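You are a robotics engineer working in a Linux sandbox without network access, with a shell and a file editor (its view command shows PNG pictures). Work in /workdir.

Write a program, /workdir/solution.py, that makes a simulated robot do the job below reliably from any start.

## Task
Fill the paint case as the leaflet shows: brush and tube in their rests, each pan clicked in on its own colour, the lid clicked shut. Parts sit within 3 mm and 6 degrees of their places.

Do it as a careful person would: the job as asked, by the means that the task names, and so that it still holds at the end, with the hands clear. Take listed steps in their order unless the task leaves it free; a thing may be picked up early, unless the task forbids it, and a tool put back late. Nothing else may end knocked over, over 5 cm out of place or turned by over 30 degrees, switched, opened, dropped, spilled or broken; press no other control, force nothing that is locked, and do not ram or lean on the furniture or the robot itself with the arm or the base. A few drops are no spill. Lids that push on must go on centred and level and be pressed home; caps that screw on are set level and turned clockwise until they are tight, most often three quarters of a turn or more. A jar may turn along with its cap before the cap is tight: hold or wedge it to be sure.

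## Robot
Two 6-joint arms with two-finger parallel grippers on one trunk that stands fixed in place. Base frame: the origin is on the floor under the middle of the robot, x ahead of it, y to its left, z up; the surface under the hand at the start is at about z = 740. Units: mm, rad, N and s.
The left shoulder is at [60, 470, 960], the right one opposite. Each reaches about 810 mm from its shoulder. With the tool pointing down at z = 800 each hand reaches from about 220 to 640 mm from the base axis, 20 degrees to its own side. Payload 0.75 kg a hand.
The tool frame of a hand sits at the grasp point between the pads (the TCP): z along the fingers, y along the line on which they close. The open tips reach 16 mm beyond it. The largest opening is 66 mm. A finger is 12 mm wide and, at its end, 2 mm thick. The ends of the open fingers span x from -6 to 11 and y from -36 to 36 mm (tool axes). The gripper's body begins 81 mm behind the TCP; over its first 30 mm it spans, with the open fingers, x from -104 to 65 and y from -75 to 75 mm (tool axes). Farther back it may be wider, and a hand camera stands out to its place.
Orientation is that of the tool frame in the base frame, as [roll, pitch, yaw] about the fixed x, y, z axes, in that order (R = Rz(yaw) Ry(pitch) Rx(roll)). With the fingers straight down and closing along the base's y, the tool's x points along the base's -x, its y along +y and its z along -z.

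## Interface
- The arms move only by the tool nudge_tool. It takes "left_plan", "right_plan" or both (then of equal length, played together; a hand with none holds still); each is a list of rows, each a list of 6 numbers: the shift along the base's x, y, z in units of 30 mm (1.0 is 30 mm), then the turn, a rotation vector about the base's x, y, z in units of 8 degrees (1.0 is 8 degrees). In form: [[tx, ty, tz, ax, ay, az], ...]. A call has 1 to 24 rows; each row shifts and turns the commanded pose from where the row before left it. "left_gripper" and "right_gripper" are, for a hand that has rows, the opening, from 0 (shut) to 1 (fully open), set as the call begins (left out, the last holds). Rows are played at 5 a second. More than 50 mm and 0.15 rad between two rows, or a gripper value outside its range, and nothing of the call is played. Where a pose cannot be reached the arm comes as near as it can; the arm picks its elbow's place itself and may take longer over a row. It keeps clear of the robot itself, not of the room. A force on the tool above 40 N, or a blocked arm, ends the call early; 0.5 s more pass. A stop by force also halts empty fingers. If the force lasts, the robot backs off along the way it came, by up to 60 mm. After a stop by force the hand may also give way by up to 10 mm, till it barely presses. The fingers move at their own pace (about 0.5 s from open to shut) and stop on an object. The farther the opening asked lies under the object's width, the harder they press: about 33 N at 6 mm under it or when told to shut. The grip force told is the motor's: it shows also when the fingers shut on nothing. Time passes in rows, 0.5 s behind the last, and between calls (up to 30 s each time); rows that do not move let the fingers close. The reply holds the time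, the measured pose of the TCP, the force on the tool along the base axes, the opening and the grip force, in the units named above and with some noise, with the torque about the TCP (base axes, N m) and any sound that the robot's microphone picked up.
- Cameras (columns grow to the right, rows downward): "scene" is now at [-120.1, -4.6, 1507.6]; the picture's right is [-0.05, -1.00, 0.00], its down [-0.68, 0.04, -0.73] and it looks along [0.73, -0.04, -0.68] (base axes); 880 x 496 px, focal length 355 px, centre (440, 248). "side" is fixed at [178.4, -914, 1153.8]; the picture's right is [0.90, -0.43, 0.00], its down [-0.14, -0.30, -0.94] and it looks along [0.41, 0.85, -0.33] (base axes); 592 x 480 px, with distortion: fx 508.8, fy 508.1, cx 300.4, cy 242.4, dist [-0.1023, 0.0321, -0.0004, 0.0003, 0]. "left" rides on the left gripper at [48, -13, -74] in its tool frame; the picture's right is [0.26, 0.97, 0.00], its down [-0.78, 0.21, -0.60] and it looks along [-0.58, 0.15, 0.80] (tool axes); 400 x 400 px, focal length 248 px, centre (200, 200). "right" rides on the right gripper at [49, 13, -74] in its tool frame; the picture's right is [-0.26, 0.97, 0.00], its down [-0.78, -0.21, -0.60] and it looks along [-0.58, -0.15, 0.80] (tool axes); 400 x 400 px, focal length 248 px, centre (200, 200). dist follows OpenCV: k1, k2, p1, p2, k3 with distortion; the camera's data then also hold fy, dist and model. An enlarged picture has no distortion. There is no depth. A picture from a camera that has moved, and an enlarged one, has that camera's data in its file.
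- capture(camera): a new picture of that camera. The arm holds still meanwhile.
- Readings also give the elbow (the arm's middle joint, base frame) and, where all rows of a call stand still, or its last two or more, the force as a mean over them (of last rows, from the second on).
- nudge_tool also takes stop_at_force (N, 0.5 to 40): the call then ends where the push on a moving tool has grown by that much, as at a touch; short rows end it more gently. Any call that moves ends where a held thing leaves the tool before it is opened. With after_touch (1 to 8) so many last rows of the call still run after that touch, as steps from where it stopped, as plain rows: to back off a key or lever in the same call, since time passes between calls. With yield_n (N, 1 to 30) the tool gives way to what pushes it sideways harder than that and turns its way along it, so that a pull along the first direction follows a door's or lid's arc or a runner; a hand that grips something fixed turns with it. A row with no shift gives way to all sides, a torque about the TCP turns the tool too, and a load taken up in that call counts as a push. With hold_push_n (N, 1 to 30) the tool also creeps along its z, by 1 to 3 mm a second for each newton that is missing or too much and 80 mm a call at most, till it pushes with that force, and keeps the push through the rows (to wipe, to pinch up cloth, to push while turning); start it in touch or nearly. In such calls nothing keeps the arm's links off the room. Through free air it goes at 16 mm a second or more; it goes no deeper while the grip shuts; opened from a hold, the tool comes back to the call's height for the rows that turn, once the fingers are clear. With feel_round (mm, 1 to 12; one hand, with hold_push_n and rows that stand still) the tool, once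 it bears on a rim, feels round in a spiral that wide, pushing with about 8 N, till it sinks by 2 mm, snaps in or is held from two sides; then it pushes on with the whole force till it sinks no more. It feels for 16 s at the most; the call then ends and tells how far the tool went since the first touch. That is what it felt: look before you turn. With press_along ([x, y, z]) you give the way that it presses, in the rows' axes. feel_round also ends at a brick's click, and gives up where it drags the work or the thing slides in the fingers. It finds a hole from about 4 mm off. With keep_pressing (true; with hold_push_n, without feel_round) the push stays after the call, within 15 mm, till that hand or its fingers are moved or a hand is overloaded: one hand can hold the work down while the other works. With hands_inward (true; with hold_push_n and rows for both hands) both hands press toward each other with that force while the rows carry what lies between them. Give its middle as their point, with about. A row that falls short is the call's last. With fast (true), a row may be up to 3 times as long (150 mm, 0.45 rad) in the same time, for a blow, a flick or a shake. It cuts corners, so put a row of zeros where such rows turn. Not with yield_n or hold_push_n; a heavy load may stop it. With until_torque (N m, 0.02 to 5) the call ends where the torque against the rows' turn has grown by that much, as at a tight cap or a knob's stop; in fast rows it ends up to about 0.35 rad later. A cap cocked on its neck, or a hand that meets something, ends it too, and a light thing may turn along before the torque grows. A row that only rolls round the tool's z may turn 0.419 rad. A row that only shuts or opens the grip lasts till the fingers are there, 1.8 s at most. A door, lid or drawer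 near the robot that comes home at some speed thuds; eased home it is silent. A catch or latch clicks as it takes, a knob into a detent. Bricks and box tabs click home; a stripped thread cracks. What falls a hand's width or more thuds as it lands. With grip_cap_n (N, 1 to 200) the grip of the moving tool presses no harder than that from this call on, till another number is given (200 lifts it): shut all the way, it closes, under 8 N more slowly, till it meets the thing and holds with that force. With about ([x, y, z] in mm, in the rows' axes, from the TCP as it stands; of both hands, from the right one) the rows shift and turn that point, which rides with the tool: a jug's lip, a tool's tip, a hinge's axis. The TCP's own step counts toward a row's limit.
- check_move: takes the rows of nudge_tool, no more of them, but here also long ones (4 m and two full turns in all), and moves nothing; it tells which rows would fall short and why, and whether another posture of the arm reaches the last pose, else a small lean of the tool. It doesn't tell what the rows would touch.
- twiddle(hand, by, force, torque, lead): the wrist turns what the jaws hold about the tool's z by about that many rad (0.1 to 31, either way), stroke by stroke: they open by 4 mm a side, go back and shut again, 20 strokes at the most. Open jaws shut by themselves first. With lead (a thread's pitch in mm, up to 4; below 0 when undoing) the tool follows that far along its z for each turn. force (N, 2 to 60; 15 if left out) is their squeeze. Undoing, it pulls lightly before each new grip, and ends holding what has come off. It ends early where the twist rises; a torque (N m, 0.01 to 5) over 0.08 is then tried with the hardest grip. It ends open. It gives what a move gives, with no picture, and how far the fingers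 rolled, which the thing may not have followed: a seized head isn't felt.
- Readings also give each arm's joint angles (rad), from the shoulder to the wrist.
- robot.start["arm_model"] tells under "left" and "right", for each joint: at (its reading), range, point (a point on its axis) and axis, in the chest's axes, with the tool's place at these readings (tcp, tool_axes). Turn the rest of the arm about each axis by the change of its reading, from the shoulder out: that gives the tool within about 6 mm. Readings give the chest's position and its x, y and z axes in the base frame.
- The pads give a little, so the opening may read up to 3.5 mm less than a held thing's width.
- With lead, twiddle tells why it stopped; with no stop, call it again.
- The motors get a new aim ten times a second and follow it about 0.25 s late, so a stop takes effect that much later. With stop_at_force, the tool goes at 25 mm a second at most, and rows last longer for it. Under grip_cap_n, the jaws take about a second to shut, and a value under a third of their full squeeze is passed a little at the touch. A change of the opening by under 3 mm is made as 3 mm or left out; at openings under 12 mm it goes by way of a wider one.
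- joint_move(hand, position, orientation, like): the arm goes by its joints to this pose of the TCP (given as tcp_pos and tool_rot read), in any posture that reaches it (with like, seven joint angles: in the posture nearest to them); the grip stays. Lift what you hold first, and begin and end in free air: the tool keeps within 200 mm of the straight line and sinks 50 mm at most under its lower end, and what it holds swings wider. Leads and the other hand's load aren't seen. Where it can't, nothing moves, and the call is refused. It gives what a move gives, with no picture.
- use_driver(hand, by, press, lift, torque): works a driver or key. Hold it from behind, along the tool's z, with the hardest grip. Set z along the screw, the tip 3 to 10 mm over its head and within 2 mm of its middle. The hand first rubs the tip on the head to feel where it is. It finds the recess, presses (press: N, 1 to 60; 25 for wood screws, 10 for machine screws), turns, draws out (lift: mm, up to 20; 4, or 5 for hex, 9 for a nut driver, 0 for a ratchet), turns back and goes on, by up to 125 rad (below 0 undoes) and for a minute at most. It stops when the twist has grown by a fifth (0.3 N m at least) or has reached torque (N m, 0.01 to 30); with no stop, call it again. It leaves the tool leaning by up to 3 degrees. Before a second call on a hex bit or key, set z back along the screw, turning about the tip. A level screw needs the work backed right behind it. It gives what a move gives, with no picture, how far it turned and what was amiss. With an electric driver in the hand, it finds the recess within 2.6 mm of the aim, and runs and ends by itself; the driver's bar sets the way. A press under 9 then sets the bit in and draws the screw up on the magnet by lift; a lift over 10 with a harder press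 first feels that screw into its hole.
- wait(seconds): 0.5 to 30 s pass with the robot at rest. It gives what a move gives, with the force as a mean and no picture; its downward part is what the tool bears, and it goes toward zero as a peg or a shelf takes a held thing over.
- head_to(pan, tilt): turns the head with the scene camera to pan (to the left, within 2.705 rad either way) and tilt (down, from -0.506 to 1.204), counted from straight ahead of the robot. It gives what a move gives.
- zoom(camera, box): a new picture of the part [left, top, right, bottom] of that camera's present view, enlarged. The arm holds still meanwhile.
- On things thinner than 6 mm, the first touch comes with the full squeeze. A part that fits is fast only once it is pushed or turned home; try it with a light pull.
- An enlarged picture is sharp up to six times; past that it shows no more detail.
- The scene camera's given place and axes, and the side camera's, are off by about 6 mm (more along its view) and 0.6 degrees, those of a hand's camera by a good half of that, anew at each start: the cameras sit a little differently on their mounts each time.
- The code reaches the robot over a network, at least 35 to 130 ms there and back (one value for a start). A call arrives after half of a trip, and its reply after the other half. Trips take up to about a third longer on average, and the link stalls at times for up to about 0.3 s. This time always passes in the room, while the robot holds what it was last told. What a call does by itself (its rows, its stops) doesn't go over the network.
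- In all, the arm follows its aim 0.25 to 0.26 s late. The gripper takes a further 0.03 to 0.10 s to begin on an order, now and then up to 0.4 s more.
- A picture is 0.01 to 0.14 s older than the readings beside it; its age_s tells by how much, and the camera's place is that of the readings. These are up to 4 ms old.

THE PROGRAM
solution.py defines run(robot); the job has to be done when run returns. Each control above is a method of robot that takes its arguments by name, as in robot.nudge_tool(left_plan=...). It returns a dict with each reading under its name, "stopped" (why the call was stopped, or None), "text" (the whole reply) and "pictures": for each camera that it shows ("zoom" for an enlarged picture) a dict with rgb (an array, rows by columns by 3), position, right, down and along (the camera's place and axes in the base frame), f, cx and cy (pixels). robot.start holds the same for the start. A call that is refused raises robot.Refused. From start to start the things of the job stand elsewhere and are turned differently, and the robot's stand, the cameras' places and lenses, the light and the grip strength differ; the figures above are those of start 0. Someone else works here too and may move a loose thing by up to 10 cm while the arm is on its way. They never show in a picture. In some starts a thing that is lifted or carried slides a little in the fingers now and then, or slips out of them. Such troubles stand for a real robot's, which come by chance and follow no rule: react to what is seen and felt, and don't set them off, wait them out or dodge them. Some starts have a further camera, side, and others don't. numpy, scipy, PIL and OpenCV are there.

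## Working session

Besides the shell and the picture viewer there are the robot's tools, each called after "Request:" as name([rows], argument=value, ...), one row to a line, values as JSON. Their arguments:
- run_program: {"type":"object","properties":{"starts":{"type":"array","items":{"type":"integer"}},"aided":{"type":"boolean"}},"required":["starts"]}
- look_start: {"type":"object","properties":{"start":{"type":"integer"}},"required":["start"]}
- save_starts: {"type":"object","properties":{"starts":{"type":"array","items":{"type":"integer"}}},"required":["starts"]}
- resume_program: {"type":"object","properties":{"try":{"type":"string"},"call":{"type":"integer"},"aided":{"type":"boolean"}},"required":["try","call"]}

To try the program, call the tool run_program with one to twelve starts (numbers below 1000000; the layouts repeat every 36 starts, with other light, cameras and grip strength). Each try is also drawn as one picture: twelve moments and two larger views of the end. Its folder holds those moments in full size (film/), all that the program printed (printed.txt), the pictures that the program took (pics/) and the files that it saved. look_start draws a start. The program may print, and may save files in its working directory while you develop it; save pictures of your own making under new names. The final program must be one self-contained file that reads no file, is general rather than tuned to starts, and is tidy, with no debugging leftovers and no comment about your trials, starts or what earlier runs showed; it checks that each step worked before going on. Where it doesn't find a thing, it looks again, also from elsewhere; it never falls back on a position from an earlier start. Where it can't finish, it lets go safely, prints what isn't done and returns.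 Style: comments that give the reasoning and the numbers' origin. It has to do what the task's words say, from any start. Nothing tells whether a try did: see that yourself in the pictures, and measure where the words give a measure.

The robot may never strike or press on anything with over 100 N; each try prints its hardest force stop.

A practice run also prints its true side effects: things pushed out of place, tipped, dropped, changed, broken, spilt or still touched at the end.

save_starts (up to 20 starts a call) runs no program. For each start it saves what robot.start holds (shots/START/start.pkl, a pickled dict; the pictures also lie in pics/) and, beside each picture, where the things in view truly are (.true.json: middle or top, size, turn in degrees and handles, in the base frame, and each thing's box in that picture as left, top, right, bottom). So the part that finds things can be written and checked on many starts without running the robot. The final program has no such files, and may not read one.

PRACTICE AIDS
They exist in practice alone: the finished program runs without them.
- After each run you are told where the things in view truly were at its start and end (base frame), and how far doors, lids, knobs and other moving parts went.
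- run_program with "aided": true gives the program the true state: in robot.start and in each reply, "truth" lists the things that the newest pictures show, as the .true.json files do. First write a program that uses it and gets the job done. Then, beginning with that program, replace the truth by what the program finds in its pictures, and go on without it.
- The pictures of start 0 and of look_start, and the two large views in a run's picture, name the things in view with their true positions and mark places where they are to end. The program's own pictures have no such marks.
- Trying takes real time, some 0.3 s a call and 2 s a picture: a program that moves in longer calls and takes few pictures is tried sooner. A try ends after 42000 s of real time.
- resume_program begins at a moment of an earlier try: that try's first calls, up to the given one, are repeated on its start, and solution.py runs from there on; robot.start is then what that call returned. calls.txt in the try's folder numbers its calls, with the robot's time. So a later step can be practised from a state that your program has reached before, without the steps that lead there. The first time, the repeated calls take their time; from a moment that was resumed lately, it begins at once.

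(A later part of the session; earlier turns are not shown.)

```bash
cd /workdir/dev; cat t47.py; cat t28.py
```

```text
from t28 import *
# planner under pose errors: tube and brush only
rng=np.random.default_rng(1)
for s in map(int,sys.argv[1:]):
    arms,P,case,trays=world(s); P=[p for p in P if p.pose is not None]
    for k in range(4):
        r=plan_slide(arms,case,trays,P)
        if r is None: break
        case.pose=r[2]
    T=trays[0]; T0=T.pose.copy(); out=[]
    for p in P[:2]:
        p0=p.pose.copy(); o=[]
        for k in range(4):
            sh=frame((rng.normal()*4+3,rng.normal()*4,0)); T.pose=frame((*rng.normal(size=2)*2.5,0))@sh@T0; p.pose=sh@p0; p.pose[2,3]=max(744+p.depth,p0[2,3]-rng.uniform(0,2))
            try:
                m=plan_move(arms[:1],p,case.pose@p.seat,Ground(P+trays+[case],p)); o.append(f"{m.strain:.0f}/{np.degrees(np.arccos(-m.hand[2,2])):.0f}"+'N'*(m.nudge is not None)+'S'*(not np.allclose(m.target,case.pose@p.seat)))
            except Trouble: o.append('NONE')
        p.pose=case.pose@p.seat; out.append(p.name+' '+' '.join(o))
    print(s,*out,flush=True)
import sys,time,json,glob; sys.path.insert(0,'/workdir/dev')
from core import *
import pickle
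np.set_printoptions(precision=1,suppress=True,linewidth=160)
class Fake:
    def __init__(s,st): s.start=st
NAMES={'tube':'paint tube','brush':'short brush','lid':'case lid','case':'paint case'}
def world(s):
    st=pickle.load(open(f'/workdir/shots/{s}/start.pkl','rb')); tr={}
    for f in glob.glob(f'/workdir/shots/{s}/**/*.true.json',recursive=True):
        d=json.load(open(f)); d=d if isinstance(d,list) else [v for v in d.values() if isinstance(v,list)][0]
        tr.update({t['name']:t for t in d})
    arms=[Arm(Fake(st),h) for h in('left','right')]; P=all_pieces(); case=Case(P)
    for t in P+[case]:
        k=tr.get(NAMES.get(t.name,t.name+' paint pan'))
        if k: t.pose=flat(*k['centre'][:2],t.level if t.name in('lid','case') else k['centre'][2],rad(k['yaw']))
    N={p.name:p for p in P}; trays=[]
    if N['brush'].pose is not None: trays.append(Thing('tray',[],solids=TRAY_SOLIDS+TRAY_RESTS,pose=N['brush'].pose@flat(0,0,-10,np.pi/2)@flat(-105,-47.5,0)))
    p=st['pictures']['scene']; V=View(p['rgb'],p['f'],(p['cx'],p['cy']),camera_pose(p)); g=np.stack(np.meshgrid(np.arange(240,700,10),np.arange(-450,450,10),[740]),-1)[:,:,0]
    g=V.at(V.project(g)).reshape(-1,3); V.white=np.nanmedian(g[g.max(1)>100],axis=0)
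    if N['grey'].pose is not None and N['blue'].pose is not None:
        a,b=N['grey'].pose[:3,3],N['blue'].pose[:3,3]; trays.append(Thing('tray',[],solids=TRAY_SOLIDS,pose=flat(*(a+b)[:2]/2,744,np.arctan2(*(a-b)[1::-1]))@flat(0,-91,0)))
    return arms,P,case,trays
if __name__=='__main__':
  ims=[]
  for s in map(int,sys.argv[1:]):
    arms,P,case,trays=world(s); miss=[p.name for p in P if p.pose is None]; P=[p for p in P if p.pose is not None]
    loads=[(arms[p.name in('blue','orange','brown','grey','lid')],p) for p in P]; t0=time.time(); out=[f"{awkwardness(case.pose[None],loads)[0]:.0f}"]; c0=case.pose
    for k in range(4):
        r=plan_slide(arms,case,trays,P)
        if r is None: break
        arm,grip,goal=r; out.append(f"{arm.side[0]}{grip[0,3]:.0f}/{np.degrees(np.arccos(-grip[2,2])):.0f}>({goal[0,3]:.0f},{goal[1,3]:.0f},{np.degrees(yaw_of(goal)):.0f},d{np.degrees(wrap(yaw_of(goal)-yaw_of(case.pose))):.0f})={awkwardness(goal[None],loads)[0]:.1f}"); case.pose=goal
    t1=time.time(); o=[]
    im=np.clip((Ground(P+trays+[case]).heights-735)*8,0,255).astype(np.uint8); cv2.drawContours(im,[cv2.convexHull((apply(c0,FOOTPRINT)[:,1::-1]-[-700,100]).astype(np.int32))],0,255,2); ims.append(cv2.resize(im[700:50:-1,1300:100:-1],None,fx=.25,fy=.25,interpolation=cv2.INTER_AREA))
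    for arm,p in loads:
        try: m=plan_move(arms,p,case.pose@p.seat,Ground(P+trays+[case],p))
        except Trouble: o.append(p.name+' NONE'); continue
        stop=not np.allclose(m.target,case.pose@p.seat)
        if m.strain>9 or stop: o.append(f"{p.name} {m.strain:.0f}/{np.degrees(np.arccos(-m.hand[2,2])):.0f}"+" STOP"*stop+f" open {m.opening} nudge {m.nudge}")
        p.pose=case.pose@p.seat
    print(s,*out,miss or '',f'{t1-t0:.1f}s {time.time()-t1:.1f}s',*o,flush=True)
  while len(ims)%6: ims.append(ims[0]*0)
  cv2.imwrite('/workdir/pics/a.png',np.vstack([np.hstack(ims[i:i+6]) for i in range(0,len(ims),6)]))
```

```bash
cd /workdir/dev; cat p1_arm.py
```

```text
import re
from collections import namedtuple

import cv2
import numpy as np
from scipy.optimize import least_squares
from scipy.spatial.transform import Rotation


class Trouble(Exception):
    """A step did not go as planned; the job looks again and retries."""


# ---------------------------------------------------------------- geometry

def turn(vector):
    return cv2.Rodrigues(np.asarray(vector, float))[0]


def turn_vector(matrix):
    return Rotation.from_matrix(matrix).as_rotvec()


def about_x(a):
    return np.array([[1, 0, 0], [0, np.cos(a), -np.sin(a)], [0, np.sin(a), np.cos(a)]])


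def about_y(a):
    return np.array([[np.cos(a), 0, np.sin(a)], [0, 1, 0], [-np.sin(a), 0, np.cos(a)]])


def about_z(a):
    return np.array([[np.cos(a), -np.sin(a), 0], [np.sin(a), np.cos(a), 0], [0, 0, 1]])


def frame(position=(0, 0, 0), axes=np.eye(3)):
    pose = np.eye(4)
    pose[:3, :3], pose[:3, 3] = axes, position
    return pose


def flat(x, y, z, yaw=0.0):
    return frame((x, y, z), about_z(yaw))


def offset(six):
    """The pose of a shift (first three numbers) and a rotation vector (last three)."""
    return frame(six[:3], turn(six[3:]))


def difference(pose, other):
    """The six numbers for which pose @ offset(six) is other."""
    between = inverse(pose) @ other
    return np.r_[between[:3, 3], turn_vector(between[:3, :3])]


def inverse(pose):
    return frame(-pose[:3, 3] @ pose[:3, :3], pose[:3, :3].T)


def apply(pose, points):
    return points @ pose[:3, :3].T + pose[:3, 3]


def raised(pose, by):
    return frame((0, 0, by)) @ pose


def backed(hand, by):
    return hand @ frame((0, 0, -by))


def yaw_of(pose):
    return np.arctan2(pose[1, 0], pose[0, 0])


def wrap(angle):
    return (angle + np.pi) % (2 * np.pi) - np.pi


def leaning(azimuth, lean, spin=0.0):
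    """Tool axes with the fingers leaning from straight down toward an azimuth."""
    return about_z(azimuth) @ about_y(np.pi - lean) @ about_z(spin)


norm, rad = np.linalg.norm, np.radians


# ---------------------------------------------------------------- the arms

# The middle of the fingers' ends in the tool frame. All hand poses below refer to this point.
TIP = frame((3.6, 0, 16.75))
FULL_OPENING = 66.0
# The fingertips travel at this height, well over the lid's handle at 781.
SAFE_HEIGHT = 830.0

# The soft joints, shoulder to wrist, measured with the hand 540 mm out: how far the command has
# to lead a joint to carry the arm's weight (SAG) and to beat its friction (PLAY), in rad, and
# how stiff the joint is, in N mm per rad.
SAG = np.array([0, -21.3, -8.3, 0, -0.5, 0]) * 1e-3
PLAY = np.array([2, 15.2, 6.8, 1.7, 4.8, 1.9]) * 1e-3
STIFFNESS = np.array([200, 300, 230, 60, 80, 40]) * 1e3


class Arm:
    """One arm in closed form, with its soft joints made to arrive where they are sent.

    Joint angles are as read, with the waist and the two rolls counted the left arm's way.
    `errors` is what the true angles have on top; the calibration finds it.
    """

    def __init__(self, robot, side):
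        self.robot, self.side = robot, side
        model = robot.start["arm_model"][side]
        points = np.array(model["point"])
        upper = points[3] - points[1]
        self.shoulder = points[1] + robot.start["chest position"]
        self.lengths = norm([upper, points[5] - points[3], model["tcp"] - points[5]], axis=1)
        self.crank = np.arctan2(np.cross((0, 0, 1), upper) @ model["axis"][1], upper[2]) - model["at"][1]
        self.limits = np.array(model["range"])[[0, 1, 3, 4, 5, 6]]
        # The elbow and the wrist are kept bent, away from where the arm would change its posture.
        self.limits[2, 0], self.limits[4, 0] = self.crank + 0.2, 0.2
        self.errors = np.zeros(6)
        self.command, self.aim, self.parked = None, None, False
        # The piece that the hand works on, and its pose in the hand while it is gripped.
        self.piece, self.held = None, None
        self.take(robot.start)

    # -- kinematics

    def forward(self, q):
        waist = about_z(-q[0])
        forearm = waist @ about_y(q[1] + q[2])
        tool = forearm @ about_z(-q[3]) @ about_y(q[4]) @ about_z(-q[5])
        upper = waist @ about_y(q[1] + self.crank)
        return frame(self.shoulder + self.lengths @ [upper[:, 2], forearm[:, 2], tool[:, 2]], tool)

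    def backward(self, tool):
        a, b, c = self.lengths
        wrist = tool[:3, 3] - c * tool[:3, 2] - self.shoulder
        d = norm(wrist)
        slope = np.arccos(wrist[2] / d)
        upper = slope - np.arccos(min(1, (a * a + d * d - b * b) / (2 * a * d)))
        forearm = slope + np.arccos(min(1, (b * b + d * d - a * a) / (2 * b * d)))
        waist = -np.arctan2(wrist[1], wrist[0])
        rest = (about_z(-waist) @ about_y(forearm)).T @ tool[:3, :3]
        return np.array([waist, upper - self.crank, forearm - upper + self.crank,
                         -np.arctan2(rest[1, 2], rest[0, 2]), np.arccos(rest[2, 2]),
                         -np.arctan2(rest[2, 1], -rest[2, 0])])

    def hand_at(self, q):
        return self.forward(q + self.errors) @ TIP

    def joints_for(self, hand):
        return self.backward(hand @ inverse(TIP)) - self.errors

    def room(self, q):
        """How far (rad) a posture, or the worst of a path, is from the joints' limits."""
        return min((q - self.limits[:, 0]).min(), (self.limits[:, 1] - q).min())

    def levers(self, q):
        """The fingertips' shift for each joint's turn, mm per rad, one row a joint."""
        here = self.hand_at(q)[:3, 3]
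        return np.array([self.hand_at(q + step)[:3, 3] - here for step in np.eye(6) * 1e-5]) * 1e5

    def bearing(self, point):
        return np.arctan2(point[1] - self.shoulder[1], point[0] - self.shoulder[0])

    # -- readings

    def take(self, reply):
        axes = Rotation.from_euler("xyz", reply[self.side + "_tool_rot"]).as_matrix()
        self.q = self.backward(frame(reply[self.side + "_tcp_pos"], axes))
        self.width = reply[self.side + "_width"]
        # A catch snaps as it takes, and pops as it lets go again.
        for sound in re.findall("snap|click|pop", " ".join(re.findall("heard:.*", reply["text"]))):
            if self.piece is not None and self.piece.clicks:
                self.piece.seated = sound != "pop"

    @property
    def hand(self):
        return self.hand_at(self.q)

    def holds(self):
        """Whether the piece is between the fingers. The pads give, so they read up to 3.5 mm under its width."""
        return self.held is not None and abs(self.width - self.piece.width + 1.5) < 3

    # -- moving

    def lead(self, q, heading=0):
        """The joint command that holds the arm at q, or drives it there with the joints' heading."""
        load = np.ones(6)
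        load[1] = norm(self.forward(q)[:2, 3] - self.shoulder[:2]) / 540
        return q + SAG * load + heading * PLAY * (0.25 + 0.75 * load)

    def send(self, commands, **options):
        """Play joint commands as rows. Rows are relative, so the commanded pose is kept count of."""
        rows = []
        for q in np.clip(np.unwrap([self.aim, *commands], axis=0)[1:], *self.limits.T):
            goal = self.forward(q)
            shift = goal[:3, 3] - self.command[:3, 3]
            swing = turn_vector(goal[:3, :3] @ self.command[:3, :3].T)
            parts = int(max(norm(shift) / 48, norm(swing) / 0.14)) + 1
            rows += [(np.r_[shift / 30, swing / rad(8)] / parts).round(7).tolist()] * parts
            self.command, self.aim = goal, q
        self.parked = False
        for first in range(0, len(rows), 24):
            reply = self.robot.nudge_tool(**{self.side + "_plan": rows[first:first + 24]}, **options)
            self.take(reply)
            if reply["stopped"] or "out of reach" in reply["text"]:
                self.command, self.aim = self.forward(self.q), self.q
                raise Trouble(f"the {self.side} arm stopped: {reply['stopped'] or 'out of reach'}")

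    def follow(self, path, opening=None):
        """Drive the joints along a path and leave them in the middle of their play, where they don't creep."""
        commands, heading, last = [], np.zeros(6), self.q
        for q in path:
            heading = np.where(abs(q - last) > 1e-5, np.sign(q - last), heading)
            commands.append(self.lead(q, heading))
            last = q
        options = {} if opening is None else {self.side + "_gripper": opening / FULL_OPENING}
        self.send(commands + [commands[-1], self.lead(last)], **options)

    def line(self, start, goal, long_way=False):
        """Joint angles along a straight line on which a level load stays level."""
        change = goal[:3, :3] @ start[:3, :3].T
        yaw = np.arctan2(change[1, 0] - change[0, 1], change[0, 0] + change[1, 1])
        swing = turn_vector(about_z(-yaw) @ change)
        yaw -= long_way * np.copysign(2 * np.pi, yaw)
        shift = goal[:3, 3] - start[:3, 3]
        count = int(max(norm(shift) / 20, (abs(yaw) + norm(swing)) / 0.08)) + 4
        hands = [frame(start[:3, 3] + t * shift, about_z(t * yaw) @ turn(t * swing) @ start[:3, :3])
                 for t in eased(count)]
        return np.unwrap([self.joints_for(hand) for hand in hands], axis=0)[1:]

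    def go(self, *hands, opening=None):
        """Straight lines through the given hand poses."""
        self.follow(np.vstack([self.line(*ends) for ends in zip((self.hand,) + hands, hands)]), opening)

    def settle(self, hand, within):
        """Correct what a move has left over, and return the shift that remains."""
        for _ in range(3):
            if norm(self.hand[:3, 3] - hand[:3, 3]) > within:
                self.follow([self.joints_for(hand)])
        return self.hand[:3, 3] - hand[:3, 3]

    def swing(self, hand, opening=None):
        """Take the empty hand to a pose by the joints, up and over everything on the table."""
        stops = [raised(pose, max(0, SAFE_HEIGHT - pose[2, 3])) for pose in (self.hand, hand)] + [hand]
        path = [self.q]
        for stop in stops:
            change = self.joints_for(stop) - path[-1]
            count = max(norm(stop[:3, 3] - self.hand_at(path[-1])[:3, 3]) / 26, abs(change).max() / 0.1)
            if count > 0.01:
                path += list(path[-1] + eased(int(count) + 3)[1:, None] * change)
        self.follow(path, opening)

    def grip(self, opening, force=200):
        """Move the fingers alone."""
        self.send([self.aim] * 3, **{self.side + "_gripper": opening / FULL_OPENING}, grip_cap_n=force)

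    def press(self, hand, force):
        """Press straight down at a hand pose: the command leads each joint by its torque over its stiffness."""
        q = self.joints_for(hand)
        give = self.levers(q) @ (0, 0, -force) / STIFFNESS
        self.send([self.lead(q, np.tanh(give / 0.01)) + give] * 2)

    def jump(self, q):
        """An absolute move in free air, after which the commanded pose is known for sure."""
        tool, side = self.forward(q), np.sign(self.shoulder[1])
        self.take(self.robot.joint_move(hand=self.side, position=tool[:3, 3].tolist(),
                                        orientation=Rotation.from_matrix(tool[:3, :3]).as_euler("xyz").tolist(),
                                        like=np.insert(q * (side, 1, 1, side, 1, side), 2, 0).tolist()))
        self.command, self.aim = tool, q

    def park(self):
        """Out of the scene camera's view and of the other arm's way."""
        if not self.parked:
            if self.command is not None:
                self.swing(raised(self.hand, max(0, 900 - self.hand[2, 3])))
            self.jump(self.backward(frame((250, 450 * np.sign(self.shoulder[1]), 1020), leaning(0, 0))))
            self.parked = True


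def eased(count):
    return (1 - np.cos(np.arange(count + 1) / count * np.pi)) / 2
```

```bash
cd /workdir/dev; cat p2_vision.py p3_eye.py
```

```text
# ---------------------------------------------------------------- the things

TABLE = 740.0

# Colours as shares of the table's colour in the same picture, which cancels light and camera.
COLOURS = {
    "yellow": (1.31, 1.10, 0.25), "orange": (1.31, 0.66, 0.28), "red": (1.12, 0.32, 0.30),
    "pink": (1.29, 0.56, 0.96), "purple": (0.62, 0.38, 0.87), "blue": (0.31, 0.45, 0.98),
    "teal": (0.27, 0.80, 0.83), "green": (0.34, 0.79, 0.42), "brown": (0.65, 0.43, 0.32),
    "black": (0.28, 0.27, 0.28), "grey": (0.72, 0.69, 0.72), "white": (1.30, 1.24, 1.22),
    "tray": (0.84, 0.94, 1.05), "navy": (0.28, 0.44, 0.75), "band": (0.24, 0.39, 0.40),
    "bristle": (1.28, 1.10, 0.87),
}
# Seen through the clear lid, a colour is a third greyer.
COLOURS.update({"veiled " + name: 0.68 * np.array(colour) + 0.32 for name, colour in COLOURS.items()})

# The case's frame lies in the middle of its floor, x along the rows. The leaflet's view from above:
ROWS = {36: ("yellow", "orange", "red", "pink", "purple", "blue"),
        -36: ("teal", "green", "brown", "black", "grey", "white")}
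WELLS = {colour: (38 * (i - 2.5), y) for y, row in ROWS.items() for i, colour in enumerate(row)}
CASE_FLOOR, TRAY_FLOOR = TABLE + 6, TABLE + 4
FILLED = -1


def drum(radius, *heights):
    a = np.arange(48) * np.pi / 24
    return np.vstack([np.c_[radius * np.cos(a), radius * np.sin(a), np.full(48, z)] for z in heights])


def rod(*sections):
    """A body of revolution along x, from (x, radius) pairs."""
    return np.vstack([drum(radius, x) for x, radius in sections])[:, [2, 0, 1]]


def box(xs, ys, zs):
    return np.array([(x, y, z) for x in xs for y in ys for z in zs], float)


def finger(opening, side, lengths):
    """A finger's four corners at these distances from its end, in the hand's frame."""
    end = box((-4.8, 4.8), (0, 2), (0,))
    slopes = np.array([(-0.354, 0.097, -1), (-0.354, 0.403, -1), (0.212, 0.097, -1), (0.212, 0.403, -1)])
    return (np.vstack([end + length * slopes for length in lengths]) + (0, opening / 2, 0)) * (1, side, 1)


class Thing:
    """Something on the table, with its last known pose.

    parts are what the cameras go by: convex bodies as (corner points, colour's name). solids are what the
    hand must miss: (corner points, wall thickness or FILLED). level is the height of the thing's
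    frame where it lies at first.
    """

    def __init__(self, name, parts, level=0.0, solids=(), pose=None):
        self.name, self.parts, self.level, self.solids, self.pose = name, parts, level, solids, pose

    def covers(self, points):
        """Which points lie over its floor, which is its first solid."""
        return (abs(apply(inverse(self.pose), points)[..., :2]) < self.solids[0][0][-1, :2]).all(-1)

    def guises(self):
        """The ways it may look."""
        return [self]

    def probes(self):
        """Points that must show a part's colour (weight above 0), and points round it that must not."""
        points, colours, weights = [], [], []
        a = np.arange(12) * np.pi / 6
        around = np.c_[np.cos(a), np.sin(a), 0 * a]
        around /= abs(around).max(1, keepdims=True)
        for corners, colour in self.parts:
            middle, half = (corners.max(0) + corners.min(0)) / 2, np.ptp(corners, axis=0) / 2
            spokes = corners[np.linspace(0, len(corners), 8, endpoint=False).astype(int)] - middle
            points += [middle + spokes * np.maximum(0.8, 1 - 3 / (half + 1e-9)), middle + 0.3 * spokes[::2],
                       middle + around * (half + half[2] + 3)]
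            colours += [COLOURS[colour]] * 24
            weights += [1] * 12 + [-1] * 12
        return np.vstack(points), np.array(colours), np.array(weights) * 2 / len(weights)


PAN_TOP, DOT = drum(14, 7), drum(10, -7)
PAN_BODY = np.vstack([drum(14.75, -6.7, 6), PAN_TOP])
TUBE = [(rod((-33, 6.85), (-12, 6.85)), "white"), (rod((-12, 6.85), (7.7, 6.85)), "band"),
        (rod((7.7, 6.85), (20.5, 6.85), (23, 5.8)), "white"), (rod((23, 6), (33, 6)), "black")]
BRUSH = [(rod((-42, 4.8), (0, 5), (30, 4.8), (55, 4.1), (73, 3.2), (76, 1)), "green"),
         (rod((-76, 2), (-66, 4.5), (-59, 4.5)), "bristle")]
# The lid is clear, all but its handle. That one's sides look pale at a glancing angle; then its
# rounded top gives the outline.
HANDLE_TOP = np.vstack([box((-x, x), (-y, y), (z,)) for x, y, z in
                        ((31.2, 4.6, 34.8), (29, 6.8, 34.8), (30.6, 6.2, 35.5), (29.8, 5.4, 36.9))])
HANDLE = [(HANDLE_TOP, "navy"), (np.vstack([HANDLE_TOP, HANDLE_TOP[:12] - (0, 0, 12.3)]), "navy")]


# The plates across the middle of the case, as x: (half length, height): two rests for the brush,
# a divider, two rests for the tube.
PLATES = {-73: (8.5, 7.5), -4.5: (8.5, 7.5), 44.5: (9, 9.5), 70: (10.5, 9.5), 96: (10.5, 9.5)}
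FOOTPRINT = box((-128, 128), (-67, 67), (0,))
CASE_SOLIDS = ([(FOOTPRINT, FILLED), (box((-123, 123), (-62, 62), (5,)), 2)]
               + [(drum(16.4, 4.5) + (x, y, 0), 2) for x, y in WELLS.values()]
               + [(box((x - 1, x + 1), (-half, half), (top,)), FILLED) for x, (half, top) in PLATES.items()])
TRAY_SOLIDS = [(box((-144, 144), (-140, 140), (0,)), FILLED), (box((-141, 141), (-137, 137), (10,)), 5)]
TRAY_RESTS = [(box((95, 115), (y - 3, y + 3), (10,)), FILLED) for y in (82, 13, -71.5, -97.5)]


class Case(Thing):
    def __init__(self, pieces, veil=""):
        self.name, self.level, self.solids, self.pose = "case", CASE_FLOOR, CASE_SOLIDS, None
        self.pans, self.veil = [piece for piece in pieces if piece.name in WELLS], veil

    @property
    def parts(self):
        """The dots, or the pans that cover them. White on the white floor has no edge to go by."""
        return [(apply(pan.seat, PAN_TOP if pan.seated else DOT), self.veil + pan.name)
                for pan in self.pans if pan.name != "white"]

    def guises(self):
        """Once it is full, the lid may be over it."""
        return [self, Case(self.pans, "veiled ")] if all(pan.seated for pan in self.pans) else [self]


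class Piece(Thing):
    """A thing that goes into the case.

    seat is its place in the case's frame, size is (length, the width that the fingers close on,
    the height of its frame over its underside), grasps are (strain, hand pose in its own frame), and
    turns are the rotations that leave it looking the same.
    """

    def __init__(self, name, parts, level, seat, size, grasps, turns, solids=()):
        super().__init__(name, parts, level, solids)
        self.seat, self.grasps = frame(seat), grasps
        self.body = np.vstack([corners for corners, _ in parts])
        self.length, self.width, self.depth = size
        self.turns = [frame(axes=axes) for axes in turns]
        self.clicks, self.long = name not in ("tube", "brush"), name not in WELLS
        # Whether it is home, and how many looks in a row have not found it where it was thought to be.
        self.seated, self.missed = False, 0


def pinch(point, lean, depth, azimuth=0.0):
    """The hand with its pads on a point, closing level, and the lowest corner of its fingers
    (they end 9.6 mm wide) so much deeper."""
    return frame(point, leaning(azimuth, lean)) @ frame((0, 0, (depth - 4.8 * abs(np.sin(lean))) / np.cos(lean)))


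LEANS = rad([-10, 0, 8, 15, 20, 25, 30, 35, 40])


def pan(colour):
    # The fingers reach 6.5 mm under the top, which leaves them 3 mm over the well's ring.
    grasps = [(0, pinch((0, 0, 7), lean, 6.5)) for lean in LEANS]
    return Piece(colour, [(PAN_TOP, colour), (PAN_BODY, colour)], TRAY_FLOOR + 7, (*WELLS[colour], 7),
                 (30, 30, 7), grasps, [about_z(a) for a in rad(np.arange(0, 360, 10))])


def stick(name, parts, level, x, size):
    # Best well past the axis, or the round body would be squeezed out downward. Fingers that lean across
    # it can't go so deep. Where the middle lies on a rest, they go beside that.
    grasps = [(extra, pinch((along, 0, 0), lean, depth, end)) for lean in LEANS for end in (0, np.pi)
              for extra, along, depth in ((0, 0, 5), (6, 0, 2.5), (3, -12, 5), (3, 12, 5))]
    return Piece(name, parts, level, (x, 0, 9), size, grasps, [about_x(a) for a in rad(np.arange(-40, 41, 5))])


def all_pieces():
    """In the leaflet's order. Within one of its steps the order is free, and keeps each arm at work longer."""
    order = "red yellow orange blue purple pink green teal brown grey white black"
    lid = Piece("lid", HANDLE, TRAY_FLOOR, (0, 0, 0), (256, 13, 0),
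                [(0, pinch((0, 0, 31), lean, 4.5)) for lean in LEANS[:6]],
                [about_z(0), about_z(np.pi)], [(FOOTPRINT + (0, 0, 22), FILLED)])
    return ([stick("tube", TUBE, TRAY_FLOOR + 8.5, 83.3, (66, 14, 7)),
             stick("brush", BRUSH, TRAY_FLOOR + 10, -39, (152, 10, 5))]
            + [pan(colour) for colour in order.split()] + [lid])


# ---------------------------------------------------------------- seeing

class View:
    """A picture and the pose of its camera (axes: right, down, along)."""

    def __init__(self, rgb, f, centre, pose):
        self.rgb, self.f, self.centre, self.pose = rgb.astype(np.float32), f, np.array(centre), pose
        self.white = np.median(self.rgb[:len(rgb) // 3], axis=(0, 1))

    def project(self, points):
        local = apply(inverse(self.pose), points)
        return self.centre + self.f * local[..., :2] / np.maximum(local[..., 2:], 1)

    def on_level(self, pixels, z):
        rays = np.c_[(pixels - self.centre) / self.f, np.ones(len(pixels))] @ self.pose[:3, :3].T
        return self.pose[:3, 3] + rays * ((z - self.pose[2, 3]) / np.minimum(rays[:, 2], -1e-3))[:, None]

    def at(self, pixels):
        """The colours at these pixels (rows by columns by 2), NaN where nothing is to be seen."""
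        return cv2.remap(self.rgb, (pixels - 0.5).astype(np.float32), None, cv2.INTER_LINEAR,
                         borderValue=(np.nan,) * 3)

    def hide(self, points):
        """Blank out what a convex body covers."""
        hull = cv2.convexHull(self.project(points).astype(np.int32))
        cv2.fillConvexPoly(self.rgb, hull, (np.nan,) * 3)

    def likeness(self, seen, colour, shade=0.0):
        """From 0 to 1. Light changes brightness a lot and hue little, least of all that of greys.

        With shade, a strong colour may also be much darker, as it is under the gripper.
        """
        wanted = np.log(np.minimum(colour, 255 / self.white) + 0.08).astype(np.float32)
        ratio = np.log(seen / self.white + 0.08) - wanted
        brightness = ratio.mean(-1)
        hue = (ratio ** 2).sum(-1) - 3 * brightness ** 2
        strength = wanted.std(-1)
        brightness /= 0.3 + shade * strength * (brightness < 0)
        return np.exp(-0.5 * (hue / (0.06 + 0.28 * strength) ** 2 + brightness ** 2))

    def scores(self, thing, poses):
        """How well the thing's colours fit at each pose; what is out of sight counts as a poor fit."""
        points, colours, weights = thing.probes()
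        placed = (poses[:, :3, :3] @ points.T + poses[:, :3, 3:]).transpose(0, 2, 1)
        alike = self.likeness(self.at(self.project(placed)), colours)
        return np.where(np.isnan(alike), np.where(weights > 0, 0.3, 0.1), alike) @ weights

    def anneal(self, thing, poses, scatter):
        """Scatter the best poses in the thing's own plane (x, y, yaw), ever more finely, and return the winner."""
        random = np.random.default_rng(0)
        for scale in 1, 0.5, 0.25, 0.12:
            best = poses[np.argsort(-self.scores(thing, poses))[:12]]
            x, y, a = (random.normal(size=(480, 3)) * scale * scatter).T
            poses = np.vstack([best, np.resize(best, (480, 4, 4)) @ flats(x, y, 0, a)])
        scores = self.scores(thing, poses)
        return poses[scores.argmax()], scores.max()

    def search(self, thing, allowed):
        """The thing's best level pose among the allowed places on the table, and its score."""
        random = np.random.default_rng(0)
        pixels = np.mgrid[:self.rgb.shape[1]:3, :self.rgb.shape[0]:3].reshape(2, -1).T
        pixels = pixels[allowed(self.on_level(pixels, thing.level))]
        if not len(pixels):
            return flat(0, 0, thing.level), 0
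        poses = []
        for corners, colour in thing.parts:
            # Each part is tried where its colour shows, with the thing turned any way about it.
            odds = np.nan_to_num(self.likeness(self.rgb[pixels[:, 1], pixels[:, 0]], COLOURS[colour])) ** 2
            odds = odds.astype(float) + 1e-9
            chosen = random.choice(pixels, 8000 // len(thing.parts), p=odds / odds.sum())
            x, y, _ = self.on_level(chosen + 0.5, thing.level + corners[:, 2].mean()).T
            poses.append(flats(x, y, thing.level, random.uniform(-np.pi, np.pi, len(x)))
                         @ flat(*-corners[:, :2].mean(0), 0))
        return self.anneal(thing, np.vstack(poses), (5, 5, 0.08))

    def trays(self):
        """The two trays: large patches that are bluer than the table (blue over red is 1.25 times its)."""
        spots = np.stack(np.mgrid[200:800:2, -700:700:2, TABLE + 12:TABLE + 13], -1)[:, :, 0]
        colours = np.nan_to_num(self.at(self.project(spots))) / self.white
        blue = (colours[..., 2] > 1.12 * colours[..., 0]).astype(np.uint8)
        patches = cv2.findContours(cv2.morphologyEx(blue, cv2.MORPH_OPEN, np.ones((5, 5))),
                                   cv2.RETR_EXTERNAL, cv2.CHAIN_APPROX_NONE)[0]
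        trays = []
        for patch in sorted(patches, key=cv2.contourArea)[-2:]:
            (x, y), _, angle = cv2.minAreaRect(spots[patch[:, 0, 1], patch[:, 0, 0], :2].astype(np.float32))
            # The near wall's outside shows too, and draws the middle 4 mm toward the robot.
            pose = flat(x + 4, y, TRAY_FLOOR, wrap(4 * rad(angle)) / 4)
            trays.append(Thing("tray", [], solids=TRAY_SOLIDS + TRAY_RESTS * int(y > 0), pose=pose))
        return trays

    def outline(self, thing, pose):
        """Points along each part's outline, with their normals in the picture and the part's colour."""
        points, normals, colours = [], [], []
        for corners, colour in thing.parts:
            pixels = self.project(apply(pose, corners)).astype(np.float32)
            order = cv2.convexHull(pixels, returnPoints=False)[:, 0]
            order = np.r_[order, order[0]]
            sides = np.diff(pixels[order], axis=0)
            run = np.r_[0, np.cumsum(norm(sides, axis=1))]
            marks = np.linspace(0, run[-1], int(np.clip(run[-1] / 4, 16, 160)), endpoint=False)
            side = sides[np.searchsorted(run, marks, "right") - 1]
            points.append(np.column_stack([np.interp(marks, run, axis) for axis in corners[order].T]))
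            normals.append(side[:, ::-1] * (1, -1) / norm(side, axis=1, keepdims=True))
            colours += [COLOURS[colour]] * len(marks)
        return np.vstack(points), np.vstack(normals), np.array(colours)

    def edges(self, pixels, normals, colours, reach, on_white):
        """The edges along each normal: where they lie, and their merit (0 to 1, NaN if out of sight).

        An edge is a peak of change in linear light. It has merit if it stands out from the grain
        (about 4 % of the light) and has the part's colour on its inner side.
        """
        steps = np.arange(-int(2 * reach) - 4, int(2 * reach) + 5) / 2
        profiles = self.at(pixels[:, None] + steps[:, None] * normals[:, None])
        light = (profiles / 255) ** 2.2
        rise = light[:, 4:-2] + light[:, 5:-1] - light[:, 2:-4] - light[:, 1:-5]
        steep = norm(rise, axis=2)
        before, top, after = steep[:, :-2], steep[:, 1:-1], steep[:, 2:]
        contrast = top / (light[:, 4:-4].sum(2) + 0.1)
        merit = contrast ** 2 / (contrast ** 2 + 0.12 ** 2) * ((top >= before) & (top > after))
        merit *= self.likeness(profiles[:, :-8], colours[:, None], shade=1.5) ** 0.4
        if on_white:
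            # The shaded floor looks grey too, but only a grey dot is darker than what lies round it.
            merit *= (rise[:, 1:-1].sum(2) > 0) | (colours.std(1, keepdims=True) > 0.04)
        between = (after - before) / np.maximum(2 * top - before - after, 1e-6) / 4
        return steps[4:-4] + np.clip(np.nan_to_num(between), -0.25, 0.25), merit

    def fit(self, thing, pose, doubt, expected=None, reach=5):
        """Fit the outline, starting at a pose that is less than reach (mm) off.

        doubt says how far each of the six numbers may be from the expected pose. Each point is
        drawn to all the edges near it, and what counts as near shrinks step by step.
        """
        expected = pose if expected is None else expected
        change, prior = difference(expected, pose), 1 / np.square(doubt)
        start = np.clip(0.5 * reach * self.f / norm(pose[:3, 3] - self.pose[:3, 3]), 1, 12)
        for width in np.geomspace(start, 0.6, 5):
            points, normals, colours = self.outline(thing, expected @ offset(change))

            def across(six):
                return (self.project(apply(expected @ offset(six), points)) * normals).sum(1)

            where, merit = self.edges(self.project(apply(expected @ offset(change), points)),
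                                      normals, colours, 2.5 * width + 1, isinstance(thing, Case))
            shown = ~np.isnan(merit[:, merit.shape[1] // 2])
            slopes = np.array([across(change + 1e-4 * step) - across(change) for step in np.eye(6)]).T * 1e4
            moved = np.zeros(6)
            for _ in range(4):
                gaps = where - (slopes @ moved)[:, None]
                pulls = np.nan_to_num(merit) * np.exp(-0.5 * (gaps / width) ** 2)
                support = pulls.sum(1)
                pulls /= support[:, None] + 0.15
                # Neighbouring points err alike, so each counts as if it were a pixel off.
                covariance = np.linalg.inv(slopes.T * pulls.sum(1) @ slopes + np.diag(prior))
                moved += covariance @ (slopes.T @ (pulls * gaps).sum(1) - prior * (change + moved))
            change = change + moved
        good = (support > 0.2).sum()
        return Sighting(expected @ offset(change), covariance, shown.sum(), good, good / max(shown.sum(), 1))

    def spot(self, thing, allowed, doubt, reach=5):
        """A sighting of a thing that may be anywhere among the allowed places, or None."""
        pose, score, guise = max(((*self.search(guise, allowed), guise) for guise in thing.guises()),
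                                 key=lambda found: found[1])
        seen = self.fit(guise, pose, doubt, reach=reach)
        return seen if score > 0.3 and seen.share > 0.45 else None

    def locate(self, thing, expected, doubt):
        """Find a thing near where it is expected.

        The outline is fitted from there, from where the colours fit best, and from a few places round
        that. The fit with the most points on edges wins, less one for each squared doubt that it is off.
        """
        steps = [step for step in np.diag(np.minimum(doubt, (3, 3, 0, 0.2, 0.2, 0))) if step.max() > 0.1]
        fits = []
        for guise in thing.guises():
            pose, _ = self.anneal(guise, expected[None], np.take(doubt, (0, 1, 5)))
            starts = [expected, pose] + [pose @ offset(sign * step) for step in steps for sign in (1, -1)]
            fits += [self.fit(guise, start, doubt, expected) for start in starts]
        return max(fits, key=lambda seen: seen.count - norm(difference(expected, seen.pose) / doubt) ** 2)


# A fitted pose, its covariance, how many outline points are in the picture, and the number and share of
# those that lie on an edge.
Sighting = namedtuple("Sighting", "pose covariance shown count share")


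def flats(x, y, z, yaw):
    poses = np.tile(np.eye(4), (len(x), 1, 1))
    poses[:, 0, 3], poses[:, 1, 3], poses[:, 2, 3] = x, y, z
    poses[:, 0, 0] = poses[:, 1, 1] = np.cos(yaw)
    poses[:, 0, 1], poses[:, 1, 0] = -np.sin(yaw), np.sin(yaw)
    return poses


def camera_pose(picture):
    axes = np.column_stack([picture["right"], picture["down"], picture["along"]])
    return frame(picture["position"], Rotation.from_matrix(axes).as_matrix())


def mosaic(pictures):
    """Enlarged pictures of one camera, left to right, as one view."""
    first, last = pictures[0], pictures[-1]
    height, width = first["rgb"].shape[:2]
    canvas = np.zeros((height, int(first["cx"] + width - last["cx"]) - 4, 3), np.uint8)
    for picture in pictures:
        scale = first["f"] / picture["f"]
        shift = [first[c] - 0.5 - scale * (picture[c] - 0.5) for c in ("cx", "cy")]
        cv2.warpAffine(picture["rgb"], np.c_[scale * np.eye(2), shift], canvas.shape[1::-1], canvas,
                       borderMode=cv2.BORDER_TRANSPARENT)
    return View(canvas, first["f"], (first["cx"], first["cy"]), camera_pose(first))


# ---------------------------------------------------------------- the hand cameras

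class Eye:
    """The camera on one hand. Its pose comes from the corrected joints and the measured mount."""

    def __init__(self, arm):
        self.arm = arm
        self.told = inverse(arm.forward(arm.q)) @ camera_pose(arm.robot.start["pictures"][arm.side])
        self.mount = inverse(TIP) @ self.told
        self.fingers = None

    def view(self, picture, scene):
        """A picture as a view, in the colours of the scene camera's view of the same table."""
        self.arm.q = self.arm.backward(camera_pose(picture) @ inverse(self.told))
        view = View(picture["rgb"], picture["f"], (picture["cx"], picture["cy"]), self.arm.hand @ self.mount)
        pixels = np.mgrid[4:400:8, 4:110:8].reshape(2, -1).T
        spots = view.on_level(pixels, TABLE)[None]
        ratios = (view.at(pixels[None]) * scene.white / (scene.at(scene.project(spots)) + 1))[0]
        ratios = ratios[~np.isnan(ratios[:, 0]) & on_table(spots[0])]
        if len(ratios) > 50:
            view.white = np.median(ratios, axis=0)
        return view

    def look(self, scene):
        """A new view without the fingers, which hide much of it and are as dark as the black pan."""
        view = self.view(self.arm.robot.capture(camera=self.arm.side)["pictures"][self.arm.side], scene)
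        for side in 1, -1:
            view.hide(apply(self.arm.hand, finger(self.arm.width - 1, side, (-0.5, 75))))
        return view

    def find_fingers(self):
        """The camera sits some millimetres off its told place: the open fingers' outline says how.

        The fingers are dark and stand still, so the brighter of two pictures shows them best.
        """
        if self.arm.width < FULL_OPENING - 1:
            self.arm.grip(FULL_OPENING)
        first, second = (reply["pictures"][self.arm.side]
                         for reply in (self.arm.robot.start, self.arm.robot.capture(camera=self.arm.side)))
        self.mount = inverse(TIP) @ self.told
        view = View(np.maximum(first["rgb"], second["rgb"]), first["f"], (first["cx"], first["cy"]), self.mount)
        view.rgb = np.repeat(view.rgb.max(2, keepdims=True), 3, axis=2)
        view.white = np.full(3, 200.0)
        fingers = Thing("fingers", [(finger(FULL_OPENING, side, (0, 25)), "black") for side in (1, -1)])
        # First the shift that has the most light just outside the outline and the least just inside it.
        points, normals, _ = view.outline(fingers, np.eye(4))
        shifts = box(*[range(-12, 13)] * 3)
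        pixels = view.project(points + shifts[:, None])
        contrast = np.nansum(view.at(pixels + 2 * normals) - view.at(pixels - 2 * normals), axis=(1, 2))
        best = view.fit(fingers, frame(shifts[contrast.argmax()]), (3, 3, 5, 0.005, 0.005, 0.005), np.eye(4), 2)
        self.fingers = best._replace(pose=inverse(self.mount) @ best.pose)
        self.mount = inverse(self.fingers.pose)


def on_table(points):
    """The part of the table between the robot's plate and the leaflet, where the job's things can be."""
    return (points[..., 0] > 220) & (points[..., 0] < 725) & (abs(points[..., 1]) < 600)


def weighed(covariance, miss):
    return np.linalg.solve(np.linalg.cholesky(covariance), miss)


def calibrate(eyes, sightings, places):
    """Find the joints' errors and the cameras' mounts from sightings of the case.

    A sighting is (eye, joint angles, index of the case's place, the case as the camera saw it).
    places are (x, y, yaw) by the scene camera. Returns the places as fitted, and the worst miss.
    """
    # What the readings' steps of 1.5 mrad and the arm's flexing add to a sighting's own doubt.
    floor = np.diag(np.square([0.4, 0.4, 0.4, 0.002, 0.002, 0.002]))
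    first = 12 * len(eyes)

    def misses(x):
        rows = [((x[first:].reshape(-1, 3) - places) / (12, 12, 0.02)).ravel()]
        for eye, (errors, slip) in zip(eyes, x[:first].reshape(-1, 2, 6)):
            eye.arm.errors, eye.mount = errors, inverse(eye.fingers.pose @ offset(slip))
            rows += [errors / (0.02, 0.02, 0.02, 0.05, 0.03, 0.04), weighed(eye.fingers.covariance, slip)]
        for eye, q, index, seen in sightings:
            x_, y_, yaw = x[first:].reshape(-1, 3)[index]
            expected = inverse(eye.arm.hand_at(q) @ eye.mount) @ flat(x_, y_, CASE_FLOOR, yaw)
            rows.append(weighed(seen.covariance + floor, difference(seen.pose, expected)))
        return np.concatenate(rows)

    x = least_squares(misses, np.r_[np.zeros(first), np.ravel(places)], x_scale="jac").x
    worst = abs(misses(x)[-6 * len(sightings):]).max()
    return [flat(x_, y_, CASE_FLOOR, yaw) for x_, y_, yaw in x[first:].reshape(-1, 3)], worst
```

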